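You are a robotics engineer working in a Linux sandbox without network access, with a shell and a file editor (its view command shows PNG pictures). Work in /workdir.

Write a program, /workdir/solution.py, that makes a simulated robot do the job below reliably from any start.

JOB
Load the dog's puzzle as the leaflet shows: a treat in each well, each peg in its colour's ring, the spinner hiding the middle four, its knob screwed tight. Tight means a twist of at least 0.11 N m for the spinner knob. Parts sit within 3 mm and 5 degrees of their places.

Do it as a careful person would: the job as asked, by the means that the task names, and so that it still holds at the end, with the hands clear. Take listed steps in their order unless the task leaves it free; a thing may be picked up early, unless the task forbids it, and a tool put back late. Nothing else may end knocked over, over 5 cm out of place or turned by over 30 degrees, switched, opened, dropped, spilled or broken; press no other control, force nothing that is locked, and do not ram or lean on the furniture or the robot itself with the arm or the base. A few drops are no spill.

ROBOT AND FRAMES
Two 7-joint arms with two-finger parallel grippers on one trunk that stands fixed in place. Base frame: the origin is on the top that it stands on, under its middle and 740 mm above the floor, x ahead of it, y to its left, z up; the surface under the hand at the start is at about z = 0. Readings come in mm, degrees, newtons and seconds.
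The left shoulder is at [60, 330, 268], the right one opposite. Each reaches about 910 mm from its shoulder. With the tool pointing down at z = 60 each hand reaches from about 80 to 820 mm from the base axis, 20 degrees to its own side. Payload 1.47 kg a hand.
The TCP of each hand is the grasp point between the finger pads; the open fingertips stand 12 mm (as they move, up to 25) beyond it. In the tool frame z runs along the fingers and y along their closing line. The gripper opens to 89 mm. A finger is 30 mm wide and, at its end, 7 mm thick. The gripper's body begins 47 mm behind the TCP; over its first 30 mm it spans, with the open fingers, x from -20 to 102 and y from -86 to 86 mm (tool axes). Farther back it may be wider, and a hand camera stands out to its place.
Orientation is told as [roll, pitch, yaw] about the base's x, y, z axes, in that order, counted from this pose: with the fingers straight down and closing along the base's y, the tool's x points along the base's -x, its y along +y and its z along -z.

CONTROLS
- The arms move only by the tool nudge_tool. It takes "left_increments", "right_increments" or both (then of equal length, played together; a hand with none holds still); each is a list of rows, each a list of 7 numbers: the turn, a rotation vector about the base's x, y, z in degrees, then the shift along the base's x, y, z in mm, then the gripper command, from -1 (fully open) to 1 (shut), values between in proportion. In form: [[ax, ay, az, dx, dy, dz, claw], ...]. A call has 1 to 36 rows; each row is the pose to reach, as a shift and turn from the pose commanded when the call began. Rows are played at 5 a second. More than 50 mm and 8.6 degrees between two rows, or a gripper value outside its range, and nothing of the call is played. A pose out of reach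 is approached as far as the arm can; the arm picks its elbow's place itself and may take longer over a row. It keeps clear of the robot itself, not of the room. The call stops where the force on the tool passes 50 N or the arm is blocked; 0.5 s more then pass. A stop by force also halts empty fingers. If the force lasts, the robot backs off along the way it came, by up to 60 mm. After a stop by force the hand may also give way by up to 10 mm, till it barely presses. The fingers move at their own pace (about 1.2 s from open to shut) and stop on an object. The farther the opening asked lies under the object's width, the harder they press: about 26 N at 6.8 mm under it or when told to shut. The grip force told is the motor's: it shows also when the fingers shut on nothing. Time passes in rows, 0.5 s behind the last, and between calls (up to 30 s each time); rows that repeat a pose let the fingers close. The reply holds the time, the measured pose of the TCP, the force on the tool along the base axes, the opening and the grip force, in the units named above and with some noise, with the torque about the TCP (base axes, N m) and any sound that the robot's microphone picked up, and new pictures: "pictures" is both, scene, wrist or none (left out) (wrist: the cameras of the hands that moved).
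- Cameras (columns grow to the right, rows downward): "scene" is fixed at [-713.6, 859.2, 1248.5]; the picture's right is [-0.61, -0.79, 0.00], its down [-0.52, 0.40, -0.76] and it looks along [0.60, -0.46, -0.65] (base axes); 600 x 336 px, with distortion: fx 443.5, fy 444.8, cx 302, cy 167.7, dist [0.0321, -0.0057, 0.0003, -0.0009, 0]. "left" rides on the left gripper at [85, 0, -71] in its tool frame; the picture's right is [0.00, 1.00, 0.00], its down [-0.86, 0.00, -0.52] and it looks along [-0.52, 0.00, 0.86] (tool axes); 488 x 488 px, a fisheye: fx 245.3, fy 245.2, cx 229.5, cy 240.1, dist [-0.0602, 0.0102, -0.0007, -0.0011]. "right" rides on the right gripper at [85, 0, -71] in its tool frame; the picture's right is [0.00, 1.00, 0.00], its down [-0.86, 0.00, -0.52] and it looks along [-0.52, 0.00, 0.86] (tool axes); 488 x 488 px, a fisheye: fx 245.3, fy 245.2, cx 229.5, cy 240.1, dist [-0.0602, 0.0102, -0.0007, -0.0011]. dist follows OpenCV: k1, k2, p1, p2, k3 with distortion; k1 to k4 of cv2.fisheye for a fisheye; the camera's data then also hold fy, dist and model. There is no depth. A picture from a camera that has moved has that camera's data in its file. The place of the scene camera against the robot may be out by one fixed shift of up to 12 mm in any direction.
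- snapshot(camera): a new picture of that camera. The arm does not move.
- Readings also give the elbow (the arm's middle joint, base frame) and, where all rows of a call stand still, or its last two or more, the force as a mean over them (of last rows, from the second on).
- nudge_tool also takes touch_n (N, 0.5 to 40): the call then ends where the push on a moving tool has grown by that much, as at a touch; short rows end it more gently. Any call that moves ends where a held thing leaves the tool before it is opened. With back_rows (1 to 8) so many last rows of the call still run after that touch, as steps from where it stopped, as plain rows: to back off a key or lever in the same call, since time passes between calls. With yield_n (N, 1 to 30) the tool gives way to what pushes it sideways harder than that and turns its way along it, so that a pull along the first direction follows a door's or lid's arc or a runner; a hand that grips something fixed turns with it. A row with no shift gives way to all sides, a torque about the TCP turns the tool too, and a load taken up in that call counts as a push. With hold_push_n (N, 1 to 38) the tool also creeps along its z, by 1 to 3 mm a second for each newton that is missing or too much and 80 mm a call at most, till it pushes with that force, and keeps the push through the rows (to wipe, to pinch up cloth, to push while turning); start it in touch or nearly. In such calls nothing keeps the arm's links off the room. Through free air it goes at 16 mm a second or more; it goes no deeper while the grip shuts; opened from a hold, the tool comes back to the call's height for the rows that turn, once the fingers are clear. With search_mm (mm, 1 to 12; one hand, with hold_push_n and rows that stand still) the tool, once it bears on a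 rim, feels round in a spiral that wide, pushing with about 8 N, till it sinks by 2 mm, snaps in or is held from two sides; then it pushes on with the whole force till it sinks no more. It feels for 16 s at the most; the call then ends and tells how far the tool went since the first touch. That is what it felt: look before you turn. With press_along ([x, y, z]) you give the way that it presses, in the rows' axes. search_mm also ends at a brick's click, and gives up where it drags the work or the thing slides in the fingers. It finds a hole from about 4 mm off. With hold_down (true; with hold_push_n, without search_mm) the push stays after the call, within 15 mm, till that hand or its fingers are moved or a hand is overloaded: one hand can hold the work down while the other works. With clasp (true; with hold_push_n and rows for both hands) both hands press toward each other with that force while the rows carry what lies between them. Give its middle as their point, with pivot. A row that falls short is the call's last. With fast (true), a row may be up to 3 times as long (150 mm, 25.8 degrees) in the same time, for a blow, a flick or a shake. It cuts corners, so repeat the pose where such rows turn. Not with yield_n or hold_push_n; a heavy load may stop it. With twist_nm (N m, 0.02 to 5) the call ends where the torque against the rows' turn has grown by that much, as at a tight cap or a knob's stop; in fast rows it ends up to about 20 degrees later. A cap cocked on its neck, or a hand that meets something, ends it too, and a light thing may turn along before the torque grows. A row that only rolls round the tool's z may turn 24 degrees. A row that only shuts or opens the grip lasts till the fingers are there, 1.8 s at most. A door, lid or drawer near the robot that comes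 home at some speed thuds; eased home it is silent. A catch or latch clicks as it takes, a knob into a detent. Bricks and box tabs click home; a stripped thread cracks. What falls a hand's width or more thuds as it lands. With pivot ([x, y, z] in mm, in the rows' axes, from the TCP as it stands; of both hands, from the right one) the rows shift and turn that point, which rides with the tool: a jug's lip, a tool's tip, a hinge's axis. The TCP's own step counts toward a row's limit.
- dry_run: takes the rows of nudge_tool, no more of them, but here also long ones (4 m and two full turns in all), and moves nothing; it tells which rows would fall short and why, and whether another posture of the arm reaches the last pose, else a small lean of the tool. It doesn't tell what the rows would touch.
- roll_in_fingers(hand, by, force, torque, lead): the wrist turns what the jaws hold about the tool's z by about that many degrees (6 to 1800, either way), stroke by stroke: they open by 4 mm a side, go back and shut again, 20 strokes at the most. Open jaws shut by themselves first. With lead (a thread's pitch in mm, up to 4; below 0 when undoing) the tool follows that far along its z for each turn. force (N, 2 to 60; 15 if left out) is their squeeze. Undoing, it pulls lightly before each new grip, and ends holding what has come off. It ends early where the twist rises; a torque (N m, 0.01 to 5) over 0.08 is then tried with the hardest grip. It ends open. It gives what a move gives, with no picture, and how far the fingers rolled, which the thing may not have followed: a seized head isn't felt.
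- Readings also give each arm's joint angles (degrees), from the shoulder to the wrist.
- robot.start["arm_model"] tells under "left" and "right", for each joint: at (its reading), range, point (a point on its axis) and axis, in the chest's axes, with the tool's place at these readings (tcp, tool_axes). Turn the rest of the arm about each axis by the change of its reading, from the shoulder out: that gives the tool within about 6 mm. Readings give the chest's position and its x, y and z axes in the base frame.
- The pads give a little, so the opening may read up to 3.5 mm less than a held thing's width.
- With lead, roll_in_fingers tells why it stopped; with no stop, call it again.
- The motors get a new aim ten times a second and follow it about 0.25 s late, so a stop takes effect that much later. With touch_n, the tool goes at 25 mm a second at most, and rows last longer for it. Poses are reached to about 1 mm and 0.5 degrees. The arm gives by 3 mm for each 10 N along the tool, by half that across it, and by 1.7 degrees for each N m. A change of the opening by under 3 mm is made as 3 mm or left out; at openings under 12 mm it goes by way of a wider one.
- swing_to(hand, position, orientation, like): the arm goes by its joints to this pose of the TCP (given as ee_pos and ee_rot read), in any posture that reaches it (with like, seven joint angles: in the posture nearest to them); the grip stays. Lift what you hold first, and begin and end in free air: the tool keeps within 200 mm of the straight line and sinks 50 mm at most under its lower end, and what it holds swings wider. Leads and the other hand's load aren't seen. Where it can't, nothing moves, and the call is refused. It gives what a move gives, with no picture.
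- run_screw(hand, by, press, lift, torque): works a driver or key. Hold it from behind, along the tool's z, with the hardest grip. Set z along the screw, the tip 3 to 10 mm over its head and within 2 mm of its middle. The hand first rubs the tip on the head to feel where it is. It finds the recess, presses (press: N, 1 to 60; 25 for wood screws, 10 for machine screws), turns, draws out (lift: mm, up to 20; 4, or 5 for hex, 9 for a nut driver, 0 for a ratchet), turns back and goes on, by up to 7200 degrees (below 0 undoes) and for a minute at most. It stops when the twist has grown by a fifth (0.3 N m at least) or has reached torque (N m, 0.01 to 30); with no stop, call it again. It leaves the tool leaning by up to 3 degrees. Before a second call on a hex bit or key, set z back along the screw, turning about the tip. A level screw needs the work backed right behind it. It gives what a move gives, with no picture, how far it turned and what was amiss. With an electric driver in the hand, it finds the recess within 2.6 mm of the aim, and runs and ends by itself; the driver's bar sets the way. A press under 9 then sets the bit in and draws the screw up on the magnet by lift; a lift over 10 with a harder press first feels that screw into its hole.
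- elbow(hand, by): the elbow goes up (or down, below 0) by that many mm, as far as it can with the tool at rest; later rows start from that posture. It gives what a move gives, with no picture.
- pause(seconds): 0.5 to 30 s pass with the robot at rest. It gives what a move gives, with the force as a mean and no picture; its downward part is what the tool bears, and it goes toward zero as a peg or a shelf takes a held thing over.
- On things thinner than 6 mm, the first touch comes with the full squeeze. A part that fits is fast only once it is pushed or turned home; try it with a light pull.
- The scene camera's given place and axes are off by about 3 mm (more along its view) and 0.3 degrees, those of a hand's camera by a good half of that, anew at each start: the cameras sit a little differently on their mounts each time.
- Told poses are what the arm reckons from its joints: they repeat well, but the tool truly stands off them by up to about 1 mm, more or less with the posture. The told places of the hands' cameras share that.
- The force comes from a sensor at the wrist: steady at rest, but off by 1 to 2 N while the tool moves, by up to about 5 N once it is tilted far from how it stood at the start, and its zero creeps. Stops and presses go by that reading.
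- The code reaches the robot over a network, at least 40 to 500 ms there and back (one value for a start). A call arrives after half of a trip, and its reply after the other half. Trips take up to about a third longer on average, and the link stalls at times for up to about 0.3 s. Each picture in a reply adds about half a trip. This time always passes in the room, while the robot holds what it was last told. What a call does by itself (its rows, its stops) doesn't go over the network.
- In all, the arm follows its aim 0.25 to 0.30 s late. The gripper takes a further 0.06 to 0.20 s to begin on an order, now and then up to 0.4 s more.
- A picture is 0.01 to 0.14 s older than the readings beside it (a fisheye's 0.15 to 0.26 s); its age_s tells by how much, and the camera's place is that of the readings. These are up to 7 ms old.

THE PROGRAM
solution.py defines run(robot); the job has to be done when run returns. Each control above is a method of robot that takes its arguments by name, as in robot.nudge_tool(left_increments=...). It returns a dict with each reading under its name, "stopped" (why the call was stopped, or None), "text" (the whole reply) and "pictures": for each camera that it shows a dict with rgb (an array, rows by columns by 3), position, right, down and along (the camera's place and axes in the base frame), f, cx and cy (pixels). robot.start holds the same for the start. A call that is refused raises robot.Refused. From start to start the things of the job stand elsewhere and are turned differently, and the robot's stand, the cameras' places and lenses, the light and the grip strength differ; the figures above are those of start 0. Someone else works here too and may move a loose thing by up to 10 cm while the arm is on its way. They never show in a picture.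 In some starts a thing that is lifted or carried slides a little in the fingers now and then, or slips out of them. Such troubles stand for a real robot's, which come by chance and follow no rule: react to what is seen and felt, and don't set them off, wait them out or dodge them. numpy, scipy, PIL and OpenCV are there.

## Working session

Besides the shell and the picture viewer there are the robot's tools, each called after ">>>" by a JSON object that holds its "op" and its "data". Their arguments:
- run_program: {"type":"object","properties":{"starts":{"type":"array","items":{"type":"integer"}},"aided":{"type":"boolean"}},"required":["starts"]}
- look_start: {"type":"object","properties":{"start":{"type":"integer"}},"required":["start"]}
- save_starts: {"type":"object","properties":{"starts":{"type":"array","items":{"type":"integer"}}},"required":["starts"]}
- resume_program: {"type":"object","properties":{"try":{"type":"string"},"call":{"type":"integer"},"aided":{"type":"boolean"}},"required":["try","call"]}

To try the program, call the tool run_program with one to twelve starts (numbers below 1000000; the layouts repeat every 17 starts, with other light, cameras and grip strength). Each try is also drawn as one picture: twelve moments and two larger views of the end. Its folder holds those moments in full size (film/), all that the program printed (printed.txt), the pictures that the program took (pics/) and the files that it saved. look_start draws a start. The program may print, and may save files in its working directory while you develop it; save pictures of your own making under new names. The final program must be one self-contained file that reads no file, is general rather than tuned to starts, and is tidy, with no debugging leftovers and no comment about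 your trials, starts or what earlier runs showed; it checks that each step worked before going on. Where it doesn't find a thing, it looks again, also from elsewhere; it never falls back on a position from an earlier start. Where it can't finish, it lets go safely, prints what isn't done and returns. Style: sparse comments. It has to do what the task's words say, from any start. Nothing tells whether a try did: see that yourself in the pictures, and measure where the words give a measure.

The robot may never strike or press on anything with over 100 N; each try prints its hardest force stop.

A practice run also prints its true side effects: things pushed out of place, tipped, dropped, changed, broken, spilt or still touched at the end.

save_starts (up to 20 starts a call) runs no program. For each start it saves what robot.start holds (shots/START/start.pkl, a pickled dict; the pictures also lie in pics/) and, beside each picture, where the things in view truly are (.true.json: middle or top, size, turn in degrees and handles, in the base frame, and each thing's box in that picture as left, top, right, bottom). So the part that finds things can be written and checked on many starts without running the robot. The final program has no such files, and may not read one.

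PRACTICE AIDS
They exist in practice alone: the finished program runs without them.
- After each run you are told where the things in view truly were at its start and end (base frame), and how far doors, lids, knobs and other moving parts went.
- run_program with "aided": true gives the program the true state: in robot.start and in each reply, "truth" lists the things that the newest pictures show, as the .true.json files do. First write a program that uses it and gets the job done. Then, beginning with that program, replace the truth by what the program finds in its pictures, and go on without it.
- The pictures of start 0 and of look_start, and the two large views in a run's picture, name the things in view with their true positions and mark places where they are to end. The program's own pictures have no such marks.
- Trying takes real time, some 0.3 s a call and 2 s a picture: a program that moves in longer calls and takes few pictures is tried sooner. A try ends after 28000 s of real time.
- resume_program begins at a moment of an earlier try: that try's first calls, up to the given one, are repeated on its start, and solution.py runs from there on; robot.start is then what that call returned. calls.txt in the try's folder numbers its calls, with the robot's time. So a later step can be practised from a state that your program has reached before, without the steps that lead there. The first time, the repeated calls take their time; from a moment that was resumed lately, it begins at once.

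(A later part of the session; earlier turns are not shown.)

```bash
cd /workdir; ls; wc -l src/*.py; cat build.sh; cat src/a_vision.py
```

```text
build.sh
dev
pics
runs
shots
solution.py
src
src_v1
src_v2
start0
  508 src/a_vision.py
  159 src/b_arm.py
  529 src/c_task.py
   23 src/x_carry.py
   52 src/z_debug.py
 1271 total
#!/bin/bash
cd /workdir
cat src/a_vision.py src/b_arm.py src/c_task.py > solution.py
[ "$1" = final ] || cat src/z_debug.py >> solution.py
python3 -c "import ast;ast.parse(open('solution.py').read())"
"""Loads the dog puzzle in the leaflet's order: middle treats, spinner, knob, corner treats, pegs."""
import itertools

import cv2
import numpy as np
from scipy.spatial.transform import Rotation

# Lengths are in mm and angles in degrees. A pose is a 4 x 4 matrix; a part's origin is the middle of its foot.
BOARD_HALF = np.array([155.0, 95.0])
BOARD_TOP, LEDGE, PIT_FLOOR, POST_SHOULDER, POST_TOP = 36.0, 26.0, 7.0, 65.0, 77.0
TRAY_FLOOR = 4.0
SIGNS = np.array([(1, 1), (-1, 1), (-1, -1), (1, -1)])
MIDDLE_WELLS = SIGNS * 32.9
CORNER_WELLS = SIGNS * np.array([113.0, 52.0])
WELLS = np.vstack([MIDDLE_WELLS, CORNER_WELLS])
COLOURS = ('blue', 'green', 'yellow', 'red')
TABLE_RGB = np.array([112.0, 118.0, 126.0])
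TOOL_DOWN = np.diag([-1.0, 1.0, -1.0])


def turn(axes, angles):
    return Rotation.from_euler(axes, angles, degrees=True).as_matrix()


def pose_of(position, rotation=np.eye(3)):
    pose = np.eye(4)
    pose[:3, :3], pose[:3, 3] = rotation, position
    return pose


def upright(xy, z, yaw=0.0):
    return pose_of([xy[0], xy[1], z], turn('z', yaw))


def apply(pose, points):
    return np.asarray(points, float) @ pose[:3, :3].T + pose[:3, 3]


def yaw_of(pose):
    return np.degrees(np.arctan2(pose[1, 0], pose[0, 0]))


def lean_of(pose):
    return np.degrees(np.arccos(np.clip(pose[2, 2], -1, 1)))


def heading(angle):
    return np.stack([np.cos(np.radians(angle)), np.sin(np.radians(angle))], -1)


def wrap(angle, period=360.0):
    return (angle + period / 2) % period - period / 2


def apart(a, b):
    return float(np.hypot(a[0] - b[0], a[1] - b[1]))


def circle(radius, z, centre=(0, 0), n=48):
    return np.c_[centre + radius * heading(np.arange(n) * 360 / n), np.full(n, float(z))]


def lathe(profile, centre=(0, 0), n=48):
    return np.vstack([circle(r, z, centre, n) for r, z in profile])


def fingertip(opening):
    """How far the fingertips stand beyond the TCP; they swing on links."""
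    return np.sqrt(55.0 ** 2 - (opening / 2 - 9.0) ** 2) - 30.0


class View:
    """A white-balanced picture of a hand camera, with colour masks."""

    def __init__(self, picture, mount, tool, opening):
        u, _, vt = np.linalg.svd(np.array([picture['right'], picture['down'], picture['along']], float))
        self.axes, self.told_eye = u @ vt, np.array(picture['position'], float)
        self.focal = np.array([picture['f'], picture['fy']])
        self.middle = np.array([picture['cx'], picture['cy']])
        self.dist = np.array(picture['dist'], float)
        self.tool, self.opening = tool, opening
        self.set_mount(mount)
        rgb = cv2.GaussianBlur(picture['rgb'].astype(np.float32), (0, 0), 0.7)
        self.clear = self._clear_of_gripper(rgb.shape[:2])
        self.rgb = rgb * (TABLE_RGB / self._table_colour(rgb)).astype(np.float32)
        self.hue, self.sat, self.val = cv2.split(cv2.cvtColor(self.rgb, cv2.COLOR_RGB2HSV))
        self.hue = wrap(self.hue - 150) + 150
        self.masks = {}

    def set_mount(self, mount):
        self.eye = self.told_eye + mount[:3] @ self.axes
        self.frame = Rotation.from_rotvec(mount[3:], degrees=True).as_matrix().T @ self.axes

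    def _bend(self, angle):
        a2, k = angle * angle, self.dist
        return angle * (1 + a2 * (k[0] + a2 * (k[1] + a2 * (k[2] + a2 * k[3]))))

    def project(self, points):
        q = (np.asarray(points, float) - self.eye) @ self.frame.T
        r = np.hypot(q[..., 0], q[..., 1]) + 1e-9
        return q[..., :2] * (self._bend(np.minimum(np.arctan2(r, q[..., 2]), 1.4)) / r)[..., None] * self.focal + self.middle

    def on_level(self, pixel, z):
        q = (np.asarray(pixel, float) - self.middle) / self.focal
        r = np.linalg.norm(q) + 1e-9
        angles = np.linspace(0, 1.4, 400)
        angle = np.interp(r, self._bend(angles), angles)
        ray = np.r_[q / r * np.sin(angle), np.cos(angle)] @ self.frame
        return self.eye + ray * (z - self.eye[2]) / min(ray[2], -1e-3)

    def _clear_of_gripper(self, size):
        rows, cols = np.indices(size)
        radius = np.hypot(cols - size[1] / 2, rows - size[0] / 2)
        clear = ((radius < 236) & (rows > 2) & (rows < self.middle[1] + 128)).astype(np.uint8)
        inner, tip = self.opening / 2 - 1.0, fingertip(self.opening)
        for side in (-1, 1):
            for block in ([(15.5, inner, inner + 10, tip + 1), (17, inner, inner + 16, tip - 40)],
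                          [(19, inner + 4, inner + 26, tip - 28), (20, inner, inner + 46, -47)]):
                corners = [(sx * x, side * y, z) for x, y0, y1, z in block for y in (y0, y1) for sx in (-1, 1)]
                hull = cv2.convexHull(self.project(apply(self.tool, corners)).round().astype(np.int32))
                cv2.fillConvexPoly(clear, hull, 0)
        return clear.astype(np.float32)

    def _table_colour(self, rgb):
        x, y = np.meshgrid(np.arange(90, 540, 8.0), np.arange(-450, 450, 8.0) + self.eye[1] * 0.7)
        pixels = self.project(np.stack([x, y, 0 * x], -1))
        colours = self.sample(rgb, pixels)[self.sample(self.clear, pixels) > 0.99]
        red, green, blue = colours.T
        grey = colours[(red < 1.18 * blue) & (red > 0.62 * blue) & (abs(2 * green - red - blue) < 0.2 * green) & (green > 45)]
        if len(grey) < 20:
            return TABLE_RGB
        return np.median(grey[grey[:, 1] <= np.percentile(grey[:, 1], 85)], 0)

    @staticmethod
    def sample(image, pixels):
        grid = pixels.astype(np.float32).reshape(-1, pixels.shape[-2], 2)
        values = cv2.remap(image, grid[..., 0], grid[..., 1], cv2.INTER_LINEAR, borderValue=0)
        return values.reshape(pixels.shape[:-1] + image.shape[2:])

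    def mask(self, name):
        if name not in self.masks:
            self.masks[name] = self._classify(name).astype(np.float32)
        return self.masks[name]

    def _classify(self, name):
        def band(hue, sat, val=(35, 999)):
            return np.logical_and.reduce([(c > lo) & (c < hi) for c, (lo, hi) in
                                          ((self.hue, hue), (self.sat, sat), (self.val, val))])
        if name == 'wood':
            woody = band((24, 38), (0.28, 0.59), (100, 999))
            return woody & (self.val > 0.72 * (np.percentile(self.val[woody], 65) if woody.any() else 0))
        if name == 'table':
            return (self.rgb[..., 2] > 0.93 * self.rgb[..., 0]) & (self.sat < 0.3) & (self.val > 45)
        if name == 'bare':
            return (self.mask('table') > 0) & (self.val < 150)
        if name == 'dark':
            return ((self.sat < 0.36) | (self.val < 45)) & (self.val < 135)
        return band(*{'red': ((-20, 15), (0.4, 2)), 'orange': ((12, 28), (0.58, 2)), 'yellow': ((36.5, 60), (0.5, 2)),
                      'green': ((75, 160), (0.24, 2)), 'blue': ((195, 235), (0.38, 2)),
                      'filling': ((-20, 22), (0.27, 0.75), (30, 185)), 'biscuit': ((-20, 44), (0.33, 2), (25, 999))}[name])

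    def share(self, name, points):
        """The share of the visible points that has this colour, and the share that is visible."""
        pixels = self.project(points)
        seen = self.sample(self.clear, pixels) > 0.99
        return (float(self.sample(self.mask(name), pixels)[seen].mean()) if seen.any() else 0.0), float(seen.mean())

    def blobs(self, name, least=12, thinnest=2):
        mask = cv2.morphologyEx((self.mask(name) * self.clear).astype(np.uint8), cv2.MORPH_OPEN, np.ones((thinnest, thinnest)))
        n, labels, stats, centres = cv2.connectedComponentsWithStats(mask, connectivity=4)
        return [(centres[i], labels == i) for i in range(1, n) if stats[i, cv2.CC_STAT_AREA] >= least]

    def cover(self, things, grow=0):
        """The pixels that these (shape, pose) pairs take up."""
        mask = np.zeros(self.clear.shape, np.uint8)
        for shape, pose in things:
            for lump in shape.lumps:
                hull = cv2.convexHull((self.project(apply(pose, lump)) * 16).round().astype(np.int32))
                cv2.fillConvexPoly(mask, hull, 1, shift=4)
        return cv2.dilate(mask, np.ones((2 * grow + 1,) * 2, np.uint8)) if grow else mask


class Shape:
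    """Convex lumps whose outline has one colour, and flat marks: (points, colour, whether it lies inside)."""

    def __init__(self, lumps=(), colour=None, marks=()):
        self.lumps, self.colour, self.marks = lumps, colour, marks
        self.height = max([lump[:, 2].max() for lump in lumps], default=0.0)

    def levels(self, pose):
        """The heights of its lowest and its highest point."""
        heights = apply(pose, np.vstack(self.lumps))[:, 2]
        return heights.min(), heights.max()

    def contours(self, view, pose):
        """Yields model points on visible edges, with their outward normals in the picture."""
        pixels = [view.project(apply(pose, lump)).astype(np.float32) for lump in self.lumps]
        orders = [cv2.convexHull(p, returnPoints=False).ravel() for p in pixels]
        for i, (lump, order) in enumerate(zip(self.lumps, orders)):
            loop = self._even(view, pose, lump[order])
            at, normals = self._normals(view, pose, loop)
            free = np.ones(len(loop), bool)
            for j in set(range(len(orders))) - {i}:
                hull = pixels[j][orders[j]]
                free &= [cv2.pointPolygonTest(hull, (float(x), float(y)), False) < 0 for x, y in at + 1.5 * normals]
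            yield loop[free], normals[free], self.colour, True
        for loop, colour, inside in self.marks:
            yield loop, self._normals(view, pose, loop)[1], colour, inside

    @staticmethod
    def _even(view, pose, loop):
        loop = np.vstack([loop, loop[:1]])
        run = np.r_[0, np.cumsum(np.linalg.norm(np.diff(view.project(apply(pose, loop)), axis=0), axis=1))]
        steps = np.linspace(0, run[-1], int(np.clip(run[-1] / 3, 16, 80)), endpoint=False)
        return np.stack([np.interp(steps, run, column) for column in loop.T], 1)

    @staticmethod
    def _normals(view, pose, loop):
        at = view.project(apply(pose, loop))
        along = np.roll(at, -1, 0) - np.roll(at, 1, 0)
        normals = np.stack([along[:, 1], -along[:, 0]], 1) / (np.linalg.norm(along, axis=1, keepdims=True) + 1e-9)
        return at, normals * np.sign(np.sum(normals * (at - at.mean(0))))


def board_shape(middle_open):
    corners = SIGNS * BOARD_HALF
    outline = np.vstack([np.linspace(a, b, 30, endpoint=False) for a, b in zip(corners, np.roll(corners, -1, 0))])
    marks = [(np.c_[outline, np.full(len(outline), BOARD_TOP)], 'wood', True)]
    marks += [(circle(31.75, BOARD_TOP, c, 60), 'wood', False) for c in CORNER_WELLS]
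    marks += [(circle(22.25, BOARD_TOP, c), 'wood', False) for c in MIDDLE_WELLS if middle_open]
    return Shape(marks=marks)


PEG_LUMPS = [lathe([(22, 0), (22.8, 1.2), (22.8, 15), (20, 18)]), lathe([(10.5, 18), (10.5, 34)]),
             lathe([(10.5, 32), (14.8, 36), (14.8, 47), (11, 51)])]
SHAPES = {colour: Shape(PEG_LUMPS, colour) for colour in COLOURS}
SHAPES['treat'] = Shape([lathe([(11, 0), (13, 2), (13, 13.5), (11, 16)])], 'biscuit',
                        [(circle(7.1, 16, n=32), 'filling', True)])
SHAPES['spinner'] = Shape([lathe([(26, 0), (26, 7.4)], c) for c in MIDDLE_WELLS] +
                          [lathe([(28, 0), (28, 7.4)]), lathe([(15.8, 6), (15.8, 26.5), (14.5, 27.5)])], 'orange')
SHAPES['knob'] = Shape([lathe([(14.3, 0), (14.3, 18)])] +
                       [lathe([(4.2, 1.8), (4.2, 16.4)], 12.4 * heading(45 * k), 16) for k in range(8)], 'dark')
SYMMETRY = {'spinner': 90, 'knob': 45}
# The height of each part's middle, and the leans from which the search for a fallen one starts.
STRAY_GUESSES = {'treat': (8, (0, 45, 90, 180)), 'knob': (9, (0, 45, 90)), 'spinner': (7, (0, 25, 50)),
                 **{colour: (21, (0, 35, 70, 105, 140)) for colour in COLOURS}}
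POST = Shape([lathe([(6, BOARD_TOP), (6, POST_SHOULDER), (4, POST_TOP)], n=12)])


def find_edges(view, shape, pose, reach, hidden):
    """Model points, the edge pixel found near each, its normal, and how many points were in sight."""
    steps = np.arange(-reach - 2.5, reach + 2.6, 0.5)
    found, sought = [(np.zeros((0, 3)), np.zeros((0, 2)), np.zeros((0, 2)))], 0
    for points, normals, colour, inside in shape.contours(view, pose):
        if not len(points):
            continue
        at = view.project(apply(pose, points))
        line = at[:, None] + steps[None, :, None] * normals[:, None]
        rgb, mask = view.sample(view.rgb, line), view.sample(view.mask(colour), line)
        clear = view.sample(view.clear * (1 - hidden), line) > 0.99
        slope = np.linalg.norm(rgb[:, 6:-4] - rgb[:, 4:-6], axis=-1)
        slope = cv2.GaussianBlur(slope, (5, 1), 1.0)
        near, far = (mask[:, :-10], mask[:, 10:]) if inside else (mask[:, 10:], mask[:, :-10])
        if colour == 'dark':
            # The knob is as grey as the table, but its rim is darker than whatever lies beyond.
            shade = view.sample(view.val, line)
            far = 1.2 - np.clip(8 * (1 - shade[:, 3:-7] / (shade[:, 8:-2] + 1)), 0, 1.2)
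        score = slope * (0.05 + near) * (1.2 - far) * (clear[:, :-10] & clear[:, 10:])
        rows, best = np.arange(len(at)), score.argmax(1)
        good = score[rows, best] > 2.0
        for _ in range(3):
            best = np.clip(best, 1, slope.shape[1] - 2)
            best = best + np.stack([slope[rows, best + d] for d in (-1, 0, 1)]).argmax(0) - 1
        good &= (best > 0) & (best < slope.shape[1] - 1)
        best = np.clip(best, 1, slope.shape[1] - 2)
        a, b, c = (slope[rows, best + d] for d in (-1, 0, 1))
        shift = steps[best + 5] + 0.5 * np.clip((a - c) / (2 * np.minimum(a - 2 * b + c, -1e-6)), -1, 1)
        sight = clear[:, len(steps) // 2 - 5] & clear[:, len(steps) // 2 + 5]
        good &= sight
        sought += int(sight.sum())
        found.append((points[good], (at + shift[:, None] * normals)[good], normals[good]))
    return *(np.vstack(part) for part in zip(*found)), sought


def edge_misses(view, pose, edges):
    return np.sum((view.project(apply(pose, edges[0])) - edges[1]) * edges[2], axis=1)


def solve(misses, x, spread, scale, weights=1.0):
    """Robust least squares; each unknown is drawn toward zero according to its spread."""
    for _ in range(4):
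        r = misses(x)
        jacobian = np.stack([(misses(x + 1e-3 * e) - r) / 1e-3 for e in np.eye(len(x))], 1)
        weighted = jacobian.T * (weights / (1 + (r / scale) ** 2))
        x = x - np.linalg.solve(weighted @ jacobian + np.diag(spread ** -2.0), weighted @ r + x / spread ** 2)
    return x


def moved(pose, step, frame=np.eye(3), pivot=(0, 0, 0)):
    """The pose shifted by step[:3] and turned by step[3:] about its own point pivot, in the axes of frame."""
    centre = apply(pose, pivot)
    rotation = Rotation.from_rotvec(frame @ step[3:], degrees=True).as_matrix()
    return pose_of(centre - rotation @ centre + frame @ step[:3], rotation) @ pose


def fit(shape, pose, views, spread, reaches=(8, 5, 3, 2), others=(), frame=np.eye(3), pivot=(0, 0, 0), focus=None):
    """Draws a shape onto the pictures' edges. Gives its pose and the share of its visible outline that matched."""
    spread, step = np.maximum(np.array(spread, float), 1e-3), np.zeros(6)
    hidden = [view.cover(others, 3) for view in views]
    for reach in reaches:
        edges = [find_edges(v, shape, moved(pose, step, frame, pivot), reach, h) for v, h in zip(views, hidden)]
        points = np.vstack([e[0] for e in edges])
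        if len(points) < 10:
            return pose, 0.0

        def misses(x):
            at = moved(pose, x, frame, pivot)
            return np.concatenate([edge_misses(v, at, e) for v, e in zip(views, edges)])
        weights = 1.0 if focus is None else 0.1 + 1 / (1 + (np.linalg.norm(points[:, :2] - focus, axis=1) / 70) ** 4)
        step = solve(misses, step, spread, 0.3 * reach, weights)
    return moved(pose, step, frame, pivot), float(np.sum(abs(misses(step)) < 1.2) / max(sum(e[3] for e in edges), 25))


def best_of(fits):
    return max(fits, key=lambda result: result[1])


def spot_board(view, middle_open, others=()):
    """Finds the board anywhere in a picture, from pairs of its coloured rings. Gives its pose or None."""
    cell = 3.0
    x, y = np.meshgrid(np.arange(0, 720, cell), np.arange(-650, 650, cell))
    pixels = view.project(np.stack([x, y, np.full(x.shape, BOARD_TOP)], -1))
    radius = np.hypot(*np.meshgrid(*[np.arange(-14, 15) * cell] * 2))
    band, rim = ((abs(radius - r) < w).astype(np.float32) for r, w in ((28.5, 2.5), (37.5, 3)))
    wood = cv2.filter2D(view.sample(view.mask('wood') * view.clear, pixels), -1, rim / rim.sum())
    rings = []
    for colour in COLOURS:
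        score = cv2.filter2D(view.sample(view.mask(colour) * view.clear, pixels), -1, band / band.sum()) * wood
        best = np.unravel_index(score.argmax(), score.shape)
        if score[best] > 0.1:
            rings.append(np.array([x[best], y[best]]))
    face = np.array([(a, b, BOARD_TOP) for a in range(-140, 141, 20) for b in (-88, -70, 0, 70, 88) if abs(a) < 80 or abs(b) != 70])
    guesses = []
    for (a, b), (p, q) in itertools.product(itertools.combinations(rings, 2), itertools.permutations(CORNER_WELLS, 2)):
        if abs(apart(a, b) - apart(p, q)) < 10 and p[0] > 0:
            yaw = np.degrees(np.arctan2(*(b - a)[::-1]) - np.arctan2(*(q - p)[::-1]))
            pose = upright((a + b) / 2 - turn('z', yaw)[:2, :2] @ (p + q) / 2, 0, yaw)
            guesses.append((np.prod(view.share('wood', apply(pose, face))), pose))
    for _, pose in sorted(guesses, key=lambda guess: -guess[0])[:2]:
        pose, match = fit(board_shape(middle_open), pose, [view], (20, 20, 1, 0, 0, 10), others=others)
        if match > 0.55:
            return upright(pose[:2, 3], 0, yaw_of(pose))
    return None


def ring_shares(view, board):
    """How much of each colour is seen in the ring round each corner well."""
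    return np.array([[np.prod(view.share(colour, apply(board, circle(28.5, BOARD_TOP, well)))) for well in CORNER_WELLS]
                     for colour in COLOURS])


def calibrate(views, board, middle_open):
    """How the camera truly sits on its hand, from views of the board at different turns."""
    shape, nothing = board_shape(middle_open), np.zeros(views[0].clear.shape)
    spread = np.r_[2, 2, 2, 0.3, 0.3, 0.3, 9, 9, 3, np.full(3 * len(views), 0.04)]

    def poses(x):
        for view, slack in zip(views, x[9:].reshape(-1, 3)):
            view.set_mount(x[:6])
            yield view, moved(board, np.r_[slack + [x[6], x[7], 0], 0, 0, x[8]])
    x = np.zeros(len(spread))
    for reach in (10, 6, 3, 2):
        edges = [find_edges(view, shape, pose, reach, nothing) for view, pose in poses(x)]
        x = solve(lambda y: np.concatenate([edge_misses(*vp, e) for vp, e in zip(poses(y), edges)]), x, spread, 0.3 * reach)
    misses = [abs(edge_misses(*vp, e)) < 1 for vp, e in zip(poses(x), edges)]
    return x[:6], min(m.sum() / max(e[3], 50) for m, e in zip(misses, edges))


def on_board(board, xy, margin=0.0):
    return bool(np.all(abs(apply(np.linalg.inv(board), [xy[0], xy[1], 0])[:2]) < BOARD_HALF + margin))


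def in_workspace(xy):
    return 30 < xy[0] < 700 and abs(xy[1]) < 760


def spot_treats(view, board):
    """Poses of the treats that lie flat: in a well, on the board, or else at about the tray's height."""
    wells = [] if board is None else apply(board, np.c_[WELLS, np.zeros(8)])
    found = []
    for centre, blob in view.blobs('filling'):
        floor = TRAY_FLOOR
        if any(apart(view.on_level(centre, PIT_FLOOR + 16), well) < 6 for well in wells):
            floor = PIT_FLOOR
        elif board is not None and on_board(board, view.on_level(centre, BOARD_TOP + 16)):
            floor = BOARD_TOP
        xy = view.on_level(centre, floor + 16)[:2]
        size = cv2.contourArea(view.project(circle(7.1, floor + 16, xy)).astype(np.float32))
        if not in_workspace(xy) or not 0.3 < blob.sum() / max(size, 1) < 1.7:
            continue
        (core_hue, core_val), (rim_hue, rim_val) = (
            [np.median(view.sample(image, view.project(circle(radius, floor + 16, xy)))) for image in (view.hue, view.val)]
            for radius in (2.5, 10))
        around = circle(26, floor + 8, xy)
        alone = floor != TRAY_FLOOR or view.share('biscuit', around)[0] < 0.4 and (xy[0] < 480 or view.share('table', around)[0] > 0.5)
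        if alone and core_hue < 19 and max(23, core_hue + 7) < rim_hue < 40 and core_val < 0.84 * rim_val:
            pose, match = fit(SHAPES['treat'], upright(xy, floor), [view], (4, 4, 0, 0, 0, 0), (4, 2))
            if match > (0.7 if floor == TRAY_FLOOR else 0.3):
                found.append(upright(pose[:2, 3], floor))
    return found


def on_table(view, shape, pose):
    around = (view.cover([(shape, pose)], 7) - view.cover([(shape, pose)], 3)) * view.clear
    return np.sum(around * view.mask('table')) > 0.35 * around.sum()


def spot_part(view, kind):
    """Poses at which a peg or the spinner seems to stand on the table, the likeliest last."""
    shape, found = SHAPES[kind], []
    period = SYMMETRY.get(kind)
    for centre, blob in view.blobs(shape.colour, 40):
        xy = view.on_level(centre, 7 if kind == 'spinner' else 0.42 * shape.height)[:2]
        if not in_workspace(xy):
            continue

        def seen(pose):
            return view.cover([(shape, pose)]) * view.clear > 0

        def overlap(pose):
            cover = seen(pose)
            return np.sum(cover & blob) / np.sum(cover | blob)
        if not 0.55 < blob.sum() / max(seen(upright(xy, 0)).sum(), 1) < 1.6:
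            continue
        pose = max((upright(xy, 0, yaw) for yaw in (np.arange(0, period, period / 9) if period else [0])), key=overlap)
        pose, match = fit(shape, pose, [view], (15, 15, 0, 0, 0, 20 if period else 0))
        if match > 0.55 and overlap(pose) > 0.68 and on_table(view, shape, pose):
            found.append((match * overlap(pose), pose))
    return [pose for _, pose in sorted(found, key=lambda entry: entry[0])]


def spot_rounds(view, kind, floor):
    """(score, xy) of the places where something like a treat or the knob stands out all round from its ground."""
    cell, found = 2.0, []
    x, y = np.meshgrid(np.arange(20, 700, cell), np.arange(-450, 450, cell) + view.eye[1])
    shade = np.where(view.clear[..., None] > 0, np.log(view.rgb + 8), np.nan).astype(np.float32)
    foot, top = (view.project(np.stack([x, y, np.full(x.shape, floor + z)], -1)) for z in (2, 16))
    levels, score = [view.sample(shade, pixels) for pixels in (foot, top)], 0
    for way in heading(np.arange(0, 360, 22.5)):
        def at(level, radius):
            return np.roll(level, -np.round(way * radius / cell).astype(int), (1, 0))
        if kind == 'knob':
            steps = [(at(level, 19.5) - at(level, 13.5)).mean(-1) / 0.15 for level in levels]
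        else:
            steps = [np.linalg.norm(at(level, 17) - at(level, 7), axis=-1) / 0.2 - 1 for level in levels]
        beyond = (x - view.eye[0]) * way[0] + (y - view.eye[1]) * way[1] > 0
        score = score + np.nan_to_num(np.clip(np.where(beyond, steps[1], steps[0]), -1, 1)) / 16
    score = cv2.blur(score, (3, 3)) * cv2.erode(view.sample(view.mask(SHAPES[kind].colour) * view.clear, top), np.ones((5, 5)))
    while score.max() > 0.6 and len(found) < 25:
        best = np.unravel_index(score.argmax(), score.shape)
        found.append((score[best], np.array([x[best], y[best]])))
        score[np.hypot(x - x[best], y - y[best]) < 22] = 0
    return found


def spot_knob(view):
    """Poses at which the knob seems to stand on the table, the likeliest last."""
    shape, found = SHAPES['knob'], []
    for score, xy in spot_rounds(view, 'knob', 0)[:4]:
        pose, match = best_of(fit(shape, upright(xy, 0, yaw), [view], (6, 6, 0, 0, 0, 15), (4, 3, 2)) for yaw in (0, 15, 30))
        if match + score > 1.42 and view.cover([(shape, pose)]).sum() > 100 and on_table(view, shape, pose):
            found.append((match * score, pose))
    return [pose for _, pose in sorted(found, key=lambda entry: entry[0])]


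def stray_points(kind, views, board):
    """Points near which the middle of a fallen part may be."""
    points = []
    for view in views:
        if kind in ('treat', 'knob'):
            points += [np.r_[xy, floor + 10] for floor in (0, BOARD_TOP) for _, xy in spot_rounds(view, kind, floor)
                       if on_board(board, xy) == (floor > 0)]
            continue
        for centre, _ in view.blobs(SHAPES[kind].colour, 150, 9):
            ray = np.array([view.on_level(centre, z) for z in range(5, 100, 3)])
            depth = sum(other.sample(cv2.blur(other.mask(SHAPES[kind].colour), (31, 31)), other.project(ray))
                        for other in views if other is not view)
            if np.max(depth) > 0.4:
                points.append(ray[np.argmax(depth)])
    groups = [[q for q in points if np.linalg.norm(q - p) < 14] for p in points if in_workspace(p)]
    distinct = []
    for point in (np.mean(group, 0) for group in sorted(groups, key=len, reverse=True) if len(group) > 1):
        if all(np.linalg.norm(point - other) > 14 for other in distinct):
            distinct.append(point)
    return distinct


def fit_stray(kind, point, views, others):
    """The pose of a part with its middle near this point, in any attitude, and how well it matches."""
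    shape = SHAPES[kind]
    middle, leans = STRAY_GUESSES[kind]
    pivot, spin = np.array([0, 0, middle]), SYMMETRY.get(kind, 0)
    rotations = [turn('zyz', [twist, lean, azimuth]) for lean in leans for azimuth in range(0, 360 if lean % 180 else 1, 45)
                 for twist in range(0, spin or 1, 30)]
    spread = (10, 10, 10, 25, 25, 25)
    rough = [fit(shape, pose_of(point - r @ pivot, r), views, spread, (9, 5, 3), others, pivot=pivot) for r in rotations]
    return best_of(fit(shape, pose, views, spread, (5, 3, 2), others, pivot=pivot)
                   for pose, _ in sorted(rough, key=lambda result: -result[1])[:4])
```

```bash
cd /workdir; cat src/b_arm.py; cat src/z_debug.py; cat src/x_carry.py
```

```text
# A stance is [x, y, z, yaw, tilt] of the TCP; a positive tilt leans the wrist toward the camera's side.
TRAVEL_Z = 145.0
FULL_OPENING = 89.0
FREE_RADIUS = 260.0


class Trouble(Exception):
    """A step did not work."""


def tool_pose(stance):
    return pose_of(stance[:3], turn('yz', [-stance[4], stance[3]]) @ TOOL_DOWN)


def at_height(stance, z):
    return np.r_[stance[:2], z, stance[3:]]


def line(a, b, step=40.0, swing=8.0):
    count = int(max(np.linalg.norm((b - a)[:3]) / step, np.linalg.norm((b - a)[3:]) / swing)) + 1
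    return list(np.linspace(a, b, count + 1)[1:])


def gripper_spheres(opening):
    half, tip = opening / 2, fingertip(opening)
    pairs = [(11, half + 3.5, tip - 4, 4.5), (9, half + 6, tip - 22, 8), (6, half + 14, tip - 42, 14),
             (0, half + 24, -50, 18), (0, 25, -85, 38)]
    return np.array([(sx * x, sy * y, z, r) for x, y, z, r in pairs for sx, sy in SIGNS] +
                    [(50, 0, -85, 16), (84, 0, -68, 20), (0, 0, -130, 42), (0, 0, -190, 48), (0, 0, -247, 50)])


class Arm:
    def __init__(self, robot, name):
        self.robot, self.name = robot, name
        self.side = 1 if name == 'left' else -1
        self.base = np.array([60.0, 330.0 * self.side])
        self.reply = robot.start
        self.aim = self.tool()
        self.asked_opening = FULL_OPENING
        self.mount = np.zeros(6)
        self.calibrated = self.parked = False

    def read(self, key):
        return np.array(self.reply[f'{self.name}_{key}'], float)

    def tool(self):
        return pose_of(self.read('ee_pos'), turn('xyz', self.read('ee_rot')) @ TOOL_DOWN)

    def bearing(self, xy):
        return np.degrees(np.arctan2(xy[1] - self.base[1], xy[0] - self.base[0]))

    def yaw_for(self, xy, roll):
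        """The yaw at which the wrist is rolled this far (0 to 360) from the camera facing the arm's own foot."""
        return self.bearing(xy) + self.side * roll

    def roll_of(self, stance):
        return self.side * (stance[3] - self.bearing(stance))

    def stance(self):
        yaw = np.degrees(np.arctan2(-self.aim[0, 1], self.aim[1, 1]))
        near = self.yaw_for(self.aim[:2, 3], self.read('joint angles')[6] + 180)
        return np.r_[self.aim[:3, 3], near + wrap(yaw - near), np.degrees(np.arcsin(-self.aim[2, 0]))]

    def wrist_reach(self, stance):
        """About how far the wrist is from the shoulder at this stance."""
        axis, outward = tool_pose(stance)[:3, 2], np.r_[heading(self.bearing(stance)), 0]
        across = outward - axis * (outward @ axis)
        return np.linalg.norm(stance[:3] - 247 * axis - 76 * across / np.linalg.norm(across) - np.r_[self.base, 268])

    def _rows(self, stances):
        claw = float(np.clip(1 - 2 * self.asked_opening / FULL_OPENING, -1, 1))
        return {f'{self.name}_increments': [
            [*Rotation.from_matrix(pose[:3, :3] @ self.aim[:3, :3].T).as_rotvec(degrees=True).tolist(),
             *(pose[:3, 3] - self.aim[:3, 3]).tolist(), claw] for pose in map(tool_pose, stances)]}

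    def take(self, reply):
        self.reply, self.parked = reply, False
        self.aim = self.tool()

    def play(self, stances, **options):
        """Plays the stances; tells whether the last one was reached."""
        for i in range(0, len(stances), 36):
            chunk = stances[i:i + 36]
            self.take(self.robot.nudge_tool(**self._rows(chunk), **options))
            goal = tool_pose(chunk[-1])
            miss = np.r_[self.aim[:3, 3] - goal[:3, 3],
                         Rotation.from_matrix(self.aim[:3, :3] @ goal[:3, :3].T).as_rotvec(degrees=True)]
            if self.reply['stopped'] or np.linalg.norm(miss[:3]) > 4 or np.linalg.norm(miss[3:]) > 3:
                return False
            # Rows count from the commanded pose, round which the reached one scatters.
            if np.linalg.norm(miss[:3]) < 1.5 and 'hold_push_n' not in options:
                self.aim = moved(goal, 0.25 * miss)
        return True

    def move(self, goal, step=40.0, **options):
        return self.play(line(self.stance(), np.array(goal, float), step), **options)

    def rise(self):
        stance = self.stance()
        return stance[2] > TRAVEL_Z - 5 or self.move(at_height(stance, TRAVEL_Z), 25)

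    def grip(self, opening):
        self.asked_opening = opening
        self.play([self.stance()] * 3)
        return float(self.read('opening'))

    def view(self):
        picture = self.reply['pictures'].get(self.name) or self.robot.snapshot(camera=self.name)['pictures'][self.name]
        return View(picture, self.mount, self.tool(), float(self.read('opening')))

    def route(self, goal):
        """Stances up to travelling height, across, clear of the arm's own foot, and to above the goal."""
        start = self.stance()
        first, last = at_height(start, max(start[2], TRAVEL_Z)), at_height(goal, max(goal[2], TRAVEL_Z))
        if np.linalg.norm(last[:2] - first[:2]) < 25 and abs(last[3] - first[3]) < 25:
            return line(start, first) + line(first, last)

        def outward(stance):
            if apart(stance, self.base) >= FREE_RADIUS:
                return stance
            return np.r_[self.base + FREE_RADIUS * heading(self.bearing(stance)), stance[2:4], 0]
        a, b = outward(first), outward(last)
        across = line(a, b, 34, 6.5)
        for share, stance in zip(np.linspace(0, 1, len(across) + 1)[1:], across):
            stance[:2] = outward(stance)[:2]
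            stance[3] = self.yaw_for(stance, self.roll_of(a) + share * (self.roll_of(b) - self.roll_of(a)))
        stops = [start, first, a, *across, last]
        return [s for p, q in zip(stops, stops[1:]) if np.abs(q - p).max() > 0.01 for s in line(p, q)] or [last]

    def can_reach(self, stances):
        picks = np.unique(np.linspace(0, len(stances) - 1, 30).round().astype(int))
        try:
            return 'short' not in self.robot.dry_run(**self._rows([stances[i] for i in picks]))['text']
        except self.robot.Refused:
            return False

    def travel(self, goal):
        """Goes to above the goal."""
        path = self.route(goal)
        return self.play(path + [path[-1]])

    def raise_elbow(self):
        if abs(self.read('joint angles')[2]) > 45 and apart(self.stance(), self.base) > 230 and self.rise():
            try:
                self.take(self.robot.elbow(hand=self.name, by=300))
            except self.robot.Refused:
                pass

    def lookout(self, x, y, z=260.0):
        xy = np.array([x, y * self.side])
        return np.r_[xy, z, self.yaw_for(xy, max(20.0, -self.side * self.bearing(xy))), 0]

    def park(self):
        if not self.parked:
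            goal = self.lookout(320, 450)
            self.raise_elbow()
            self.parked = self.travel(goal)


import pickle as _pk, sys as _sys, traceback as _tb
np.set_printoptions(precision=2, suppress=True, linewidth=200)
class _Rec:
    n = 0
    def __init__(s, robot):
        s.r, s.log, s.Refused, s.start, s.n = robot, [('start', None, robot.start)], robot.Refused, robot.start, 0
    def __getattr__(s, name):
        def call(**k):
            s.n += 1; _Rec.n = s.n
            who = '<'.join(f.name for f in _tb.extract_stack()[-2:-8:-1] if f.name not in ('work', 'run', 'play', '<lambda>', 'attempt', '_run0'))
            try: R = getattr(s.r, name)(**k)
            except s.Refused as e:
                s.log.append((name, k, str(e))); print(f'#{s.n} REFUSED', name, e); raise
            s.log.append((name, k, R))
            h = 'left' if 'left_increments' in k or k.get('hand') == 'left' or k.get('camera') == 'left' else 'right'
            o = {a: b for a, b in k.items() if 'incr' not in a and a != 'hand'}
            if name == 'dry_run':
                if 'short' in R['text']: print(f'#{s.n} dry', R['text'][:200])
            elif name != 'snapshot':
                ex = [f'{a}: {b}' for a, b in R.items() if not a.startswith(('left_', 'right_', 'chest', 'text', 'pictures', 'truth', 'stopped')) and a != 't' and 'allow' not in a]
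                print(f"#{s.n} t{R['t']} {h[0]} {who} {o or ''} p{R[h+'_ee_pos']} r{R[h+'_ee_rot']} F{R[h+'_force']} T{R[h+'_ft_torque'][2]} w{R[h+'_opening']}/{R[h+'_gripper_force']} J3={R[h+'_joint angles'][2]}", (R['stopped'] or '')[:90], *ex)
            return R
        return call
_fit0, _cal0 = fit, calibrate
def fit(shape, pose, views, spread, *a, **k):
    p, m = _fit0(shape, pose, views, spread, *a, **k)
    who = _sys._getframe(1).f_code.co_name
    if not who.startswith('spot_'):
        nm = [n for n, s in SHAPES.items() if s is shape] or ['board']
        print(f'   fit {who} {nm[0]} {p[:3, 3]} yaw {yaw_of(p):.1f} lean {lean_of(p):.1f} d{k.get("frame", np.eye(3)).T @ (p[:3, 3] - pose[:3, 3])} m{m:.2f}')
    return p, m
def calibrate(*a):
    r = _cal0(*a); print('   calibrate', r); return r
_run0 = run
def run(robot):
    rec = _Rec(robot)
    try: _run0(rec)
    except Exception: _tb.print_exc(file=_log); _ev.append('CRASH ' + _tb.format_exc()[-600:])
    finally:
        for n, k, R in rec.log:
            if isinstance(R, dict):
                for p in R.get('pictures', {}).values(): p['rgb'] = None
        _pk.dump(rec.log, open('log.pkl', 'wb'))
        _print0(*_ev, sep='\n'); _log.close()
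_ev = []
_log = open('log.txt', 'w')
_print0 = print
def print(*a, **k):
    if a and isinstance(a[0], str) and a[0].startswith(('Retry', 'Not done', 'The puzzle')): _ev.append(f'#{_Rec.n} {a[0]}')
    k.pop('file', None); _print0(*a, **k, file=_log)


def run(robot):
    p = Puzzle(robot)
    for arm in p.arms:
        p.look(arm)
    p.survey(lambda: p.board is not None and len(p.seen['treat']) >= 6 and all(p.seen.values()))
    for i, kind in enumerate(['treat'] * 6 + ['knob', 'spinner']):
        try:
            p.pick(kind, p.site(MIDDLE))
            a = p.arm; s = a.stance()
            w = p.site(WELLS[i], TRAVEL_Z); w = np.r_[w, a.yaw_for(w, a.roll_of(s)), 0]
            for g in [w, s] * 8:
                a.travel(g); p.check_grip()
            g = w if i % 2 else (w + s) / 2
            path = a.route(g); rows = a._rows(path + [path[-1]] * 2)
            for r in list(rows.values())[0][-5:]: r[6] = 0.1
            a.take(robot.nudge_tool(**rows)); p.load = None
            raise Trouble('released')
        except Trouble as t:
            print(f'Retrying: {kind} {t} at {p.arm.stance()}')
            p.recover(True)
            a = p.arm; s = a.stance(); a.travel(at_height(s, 220)); p.look(a)
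```

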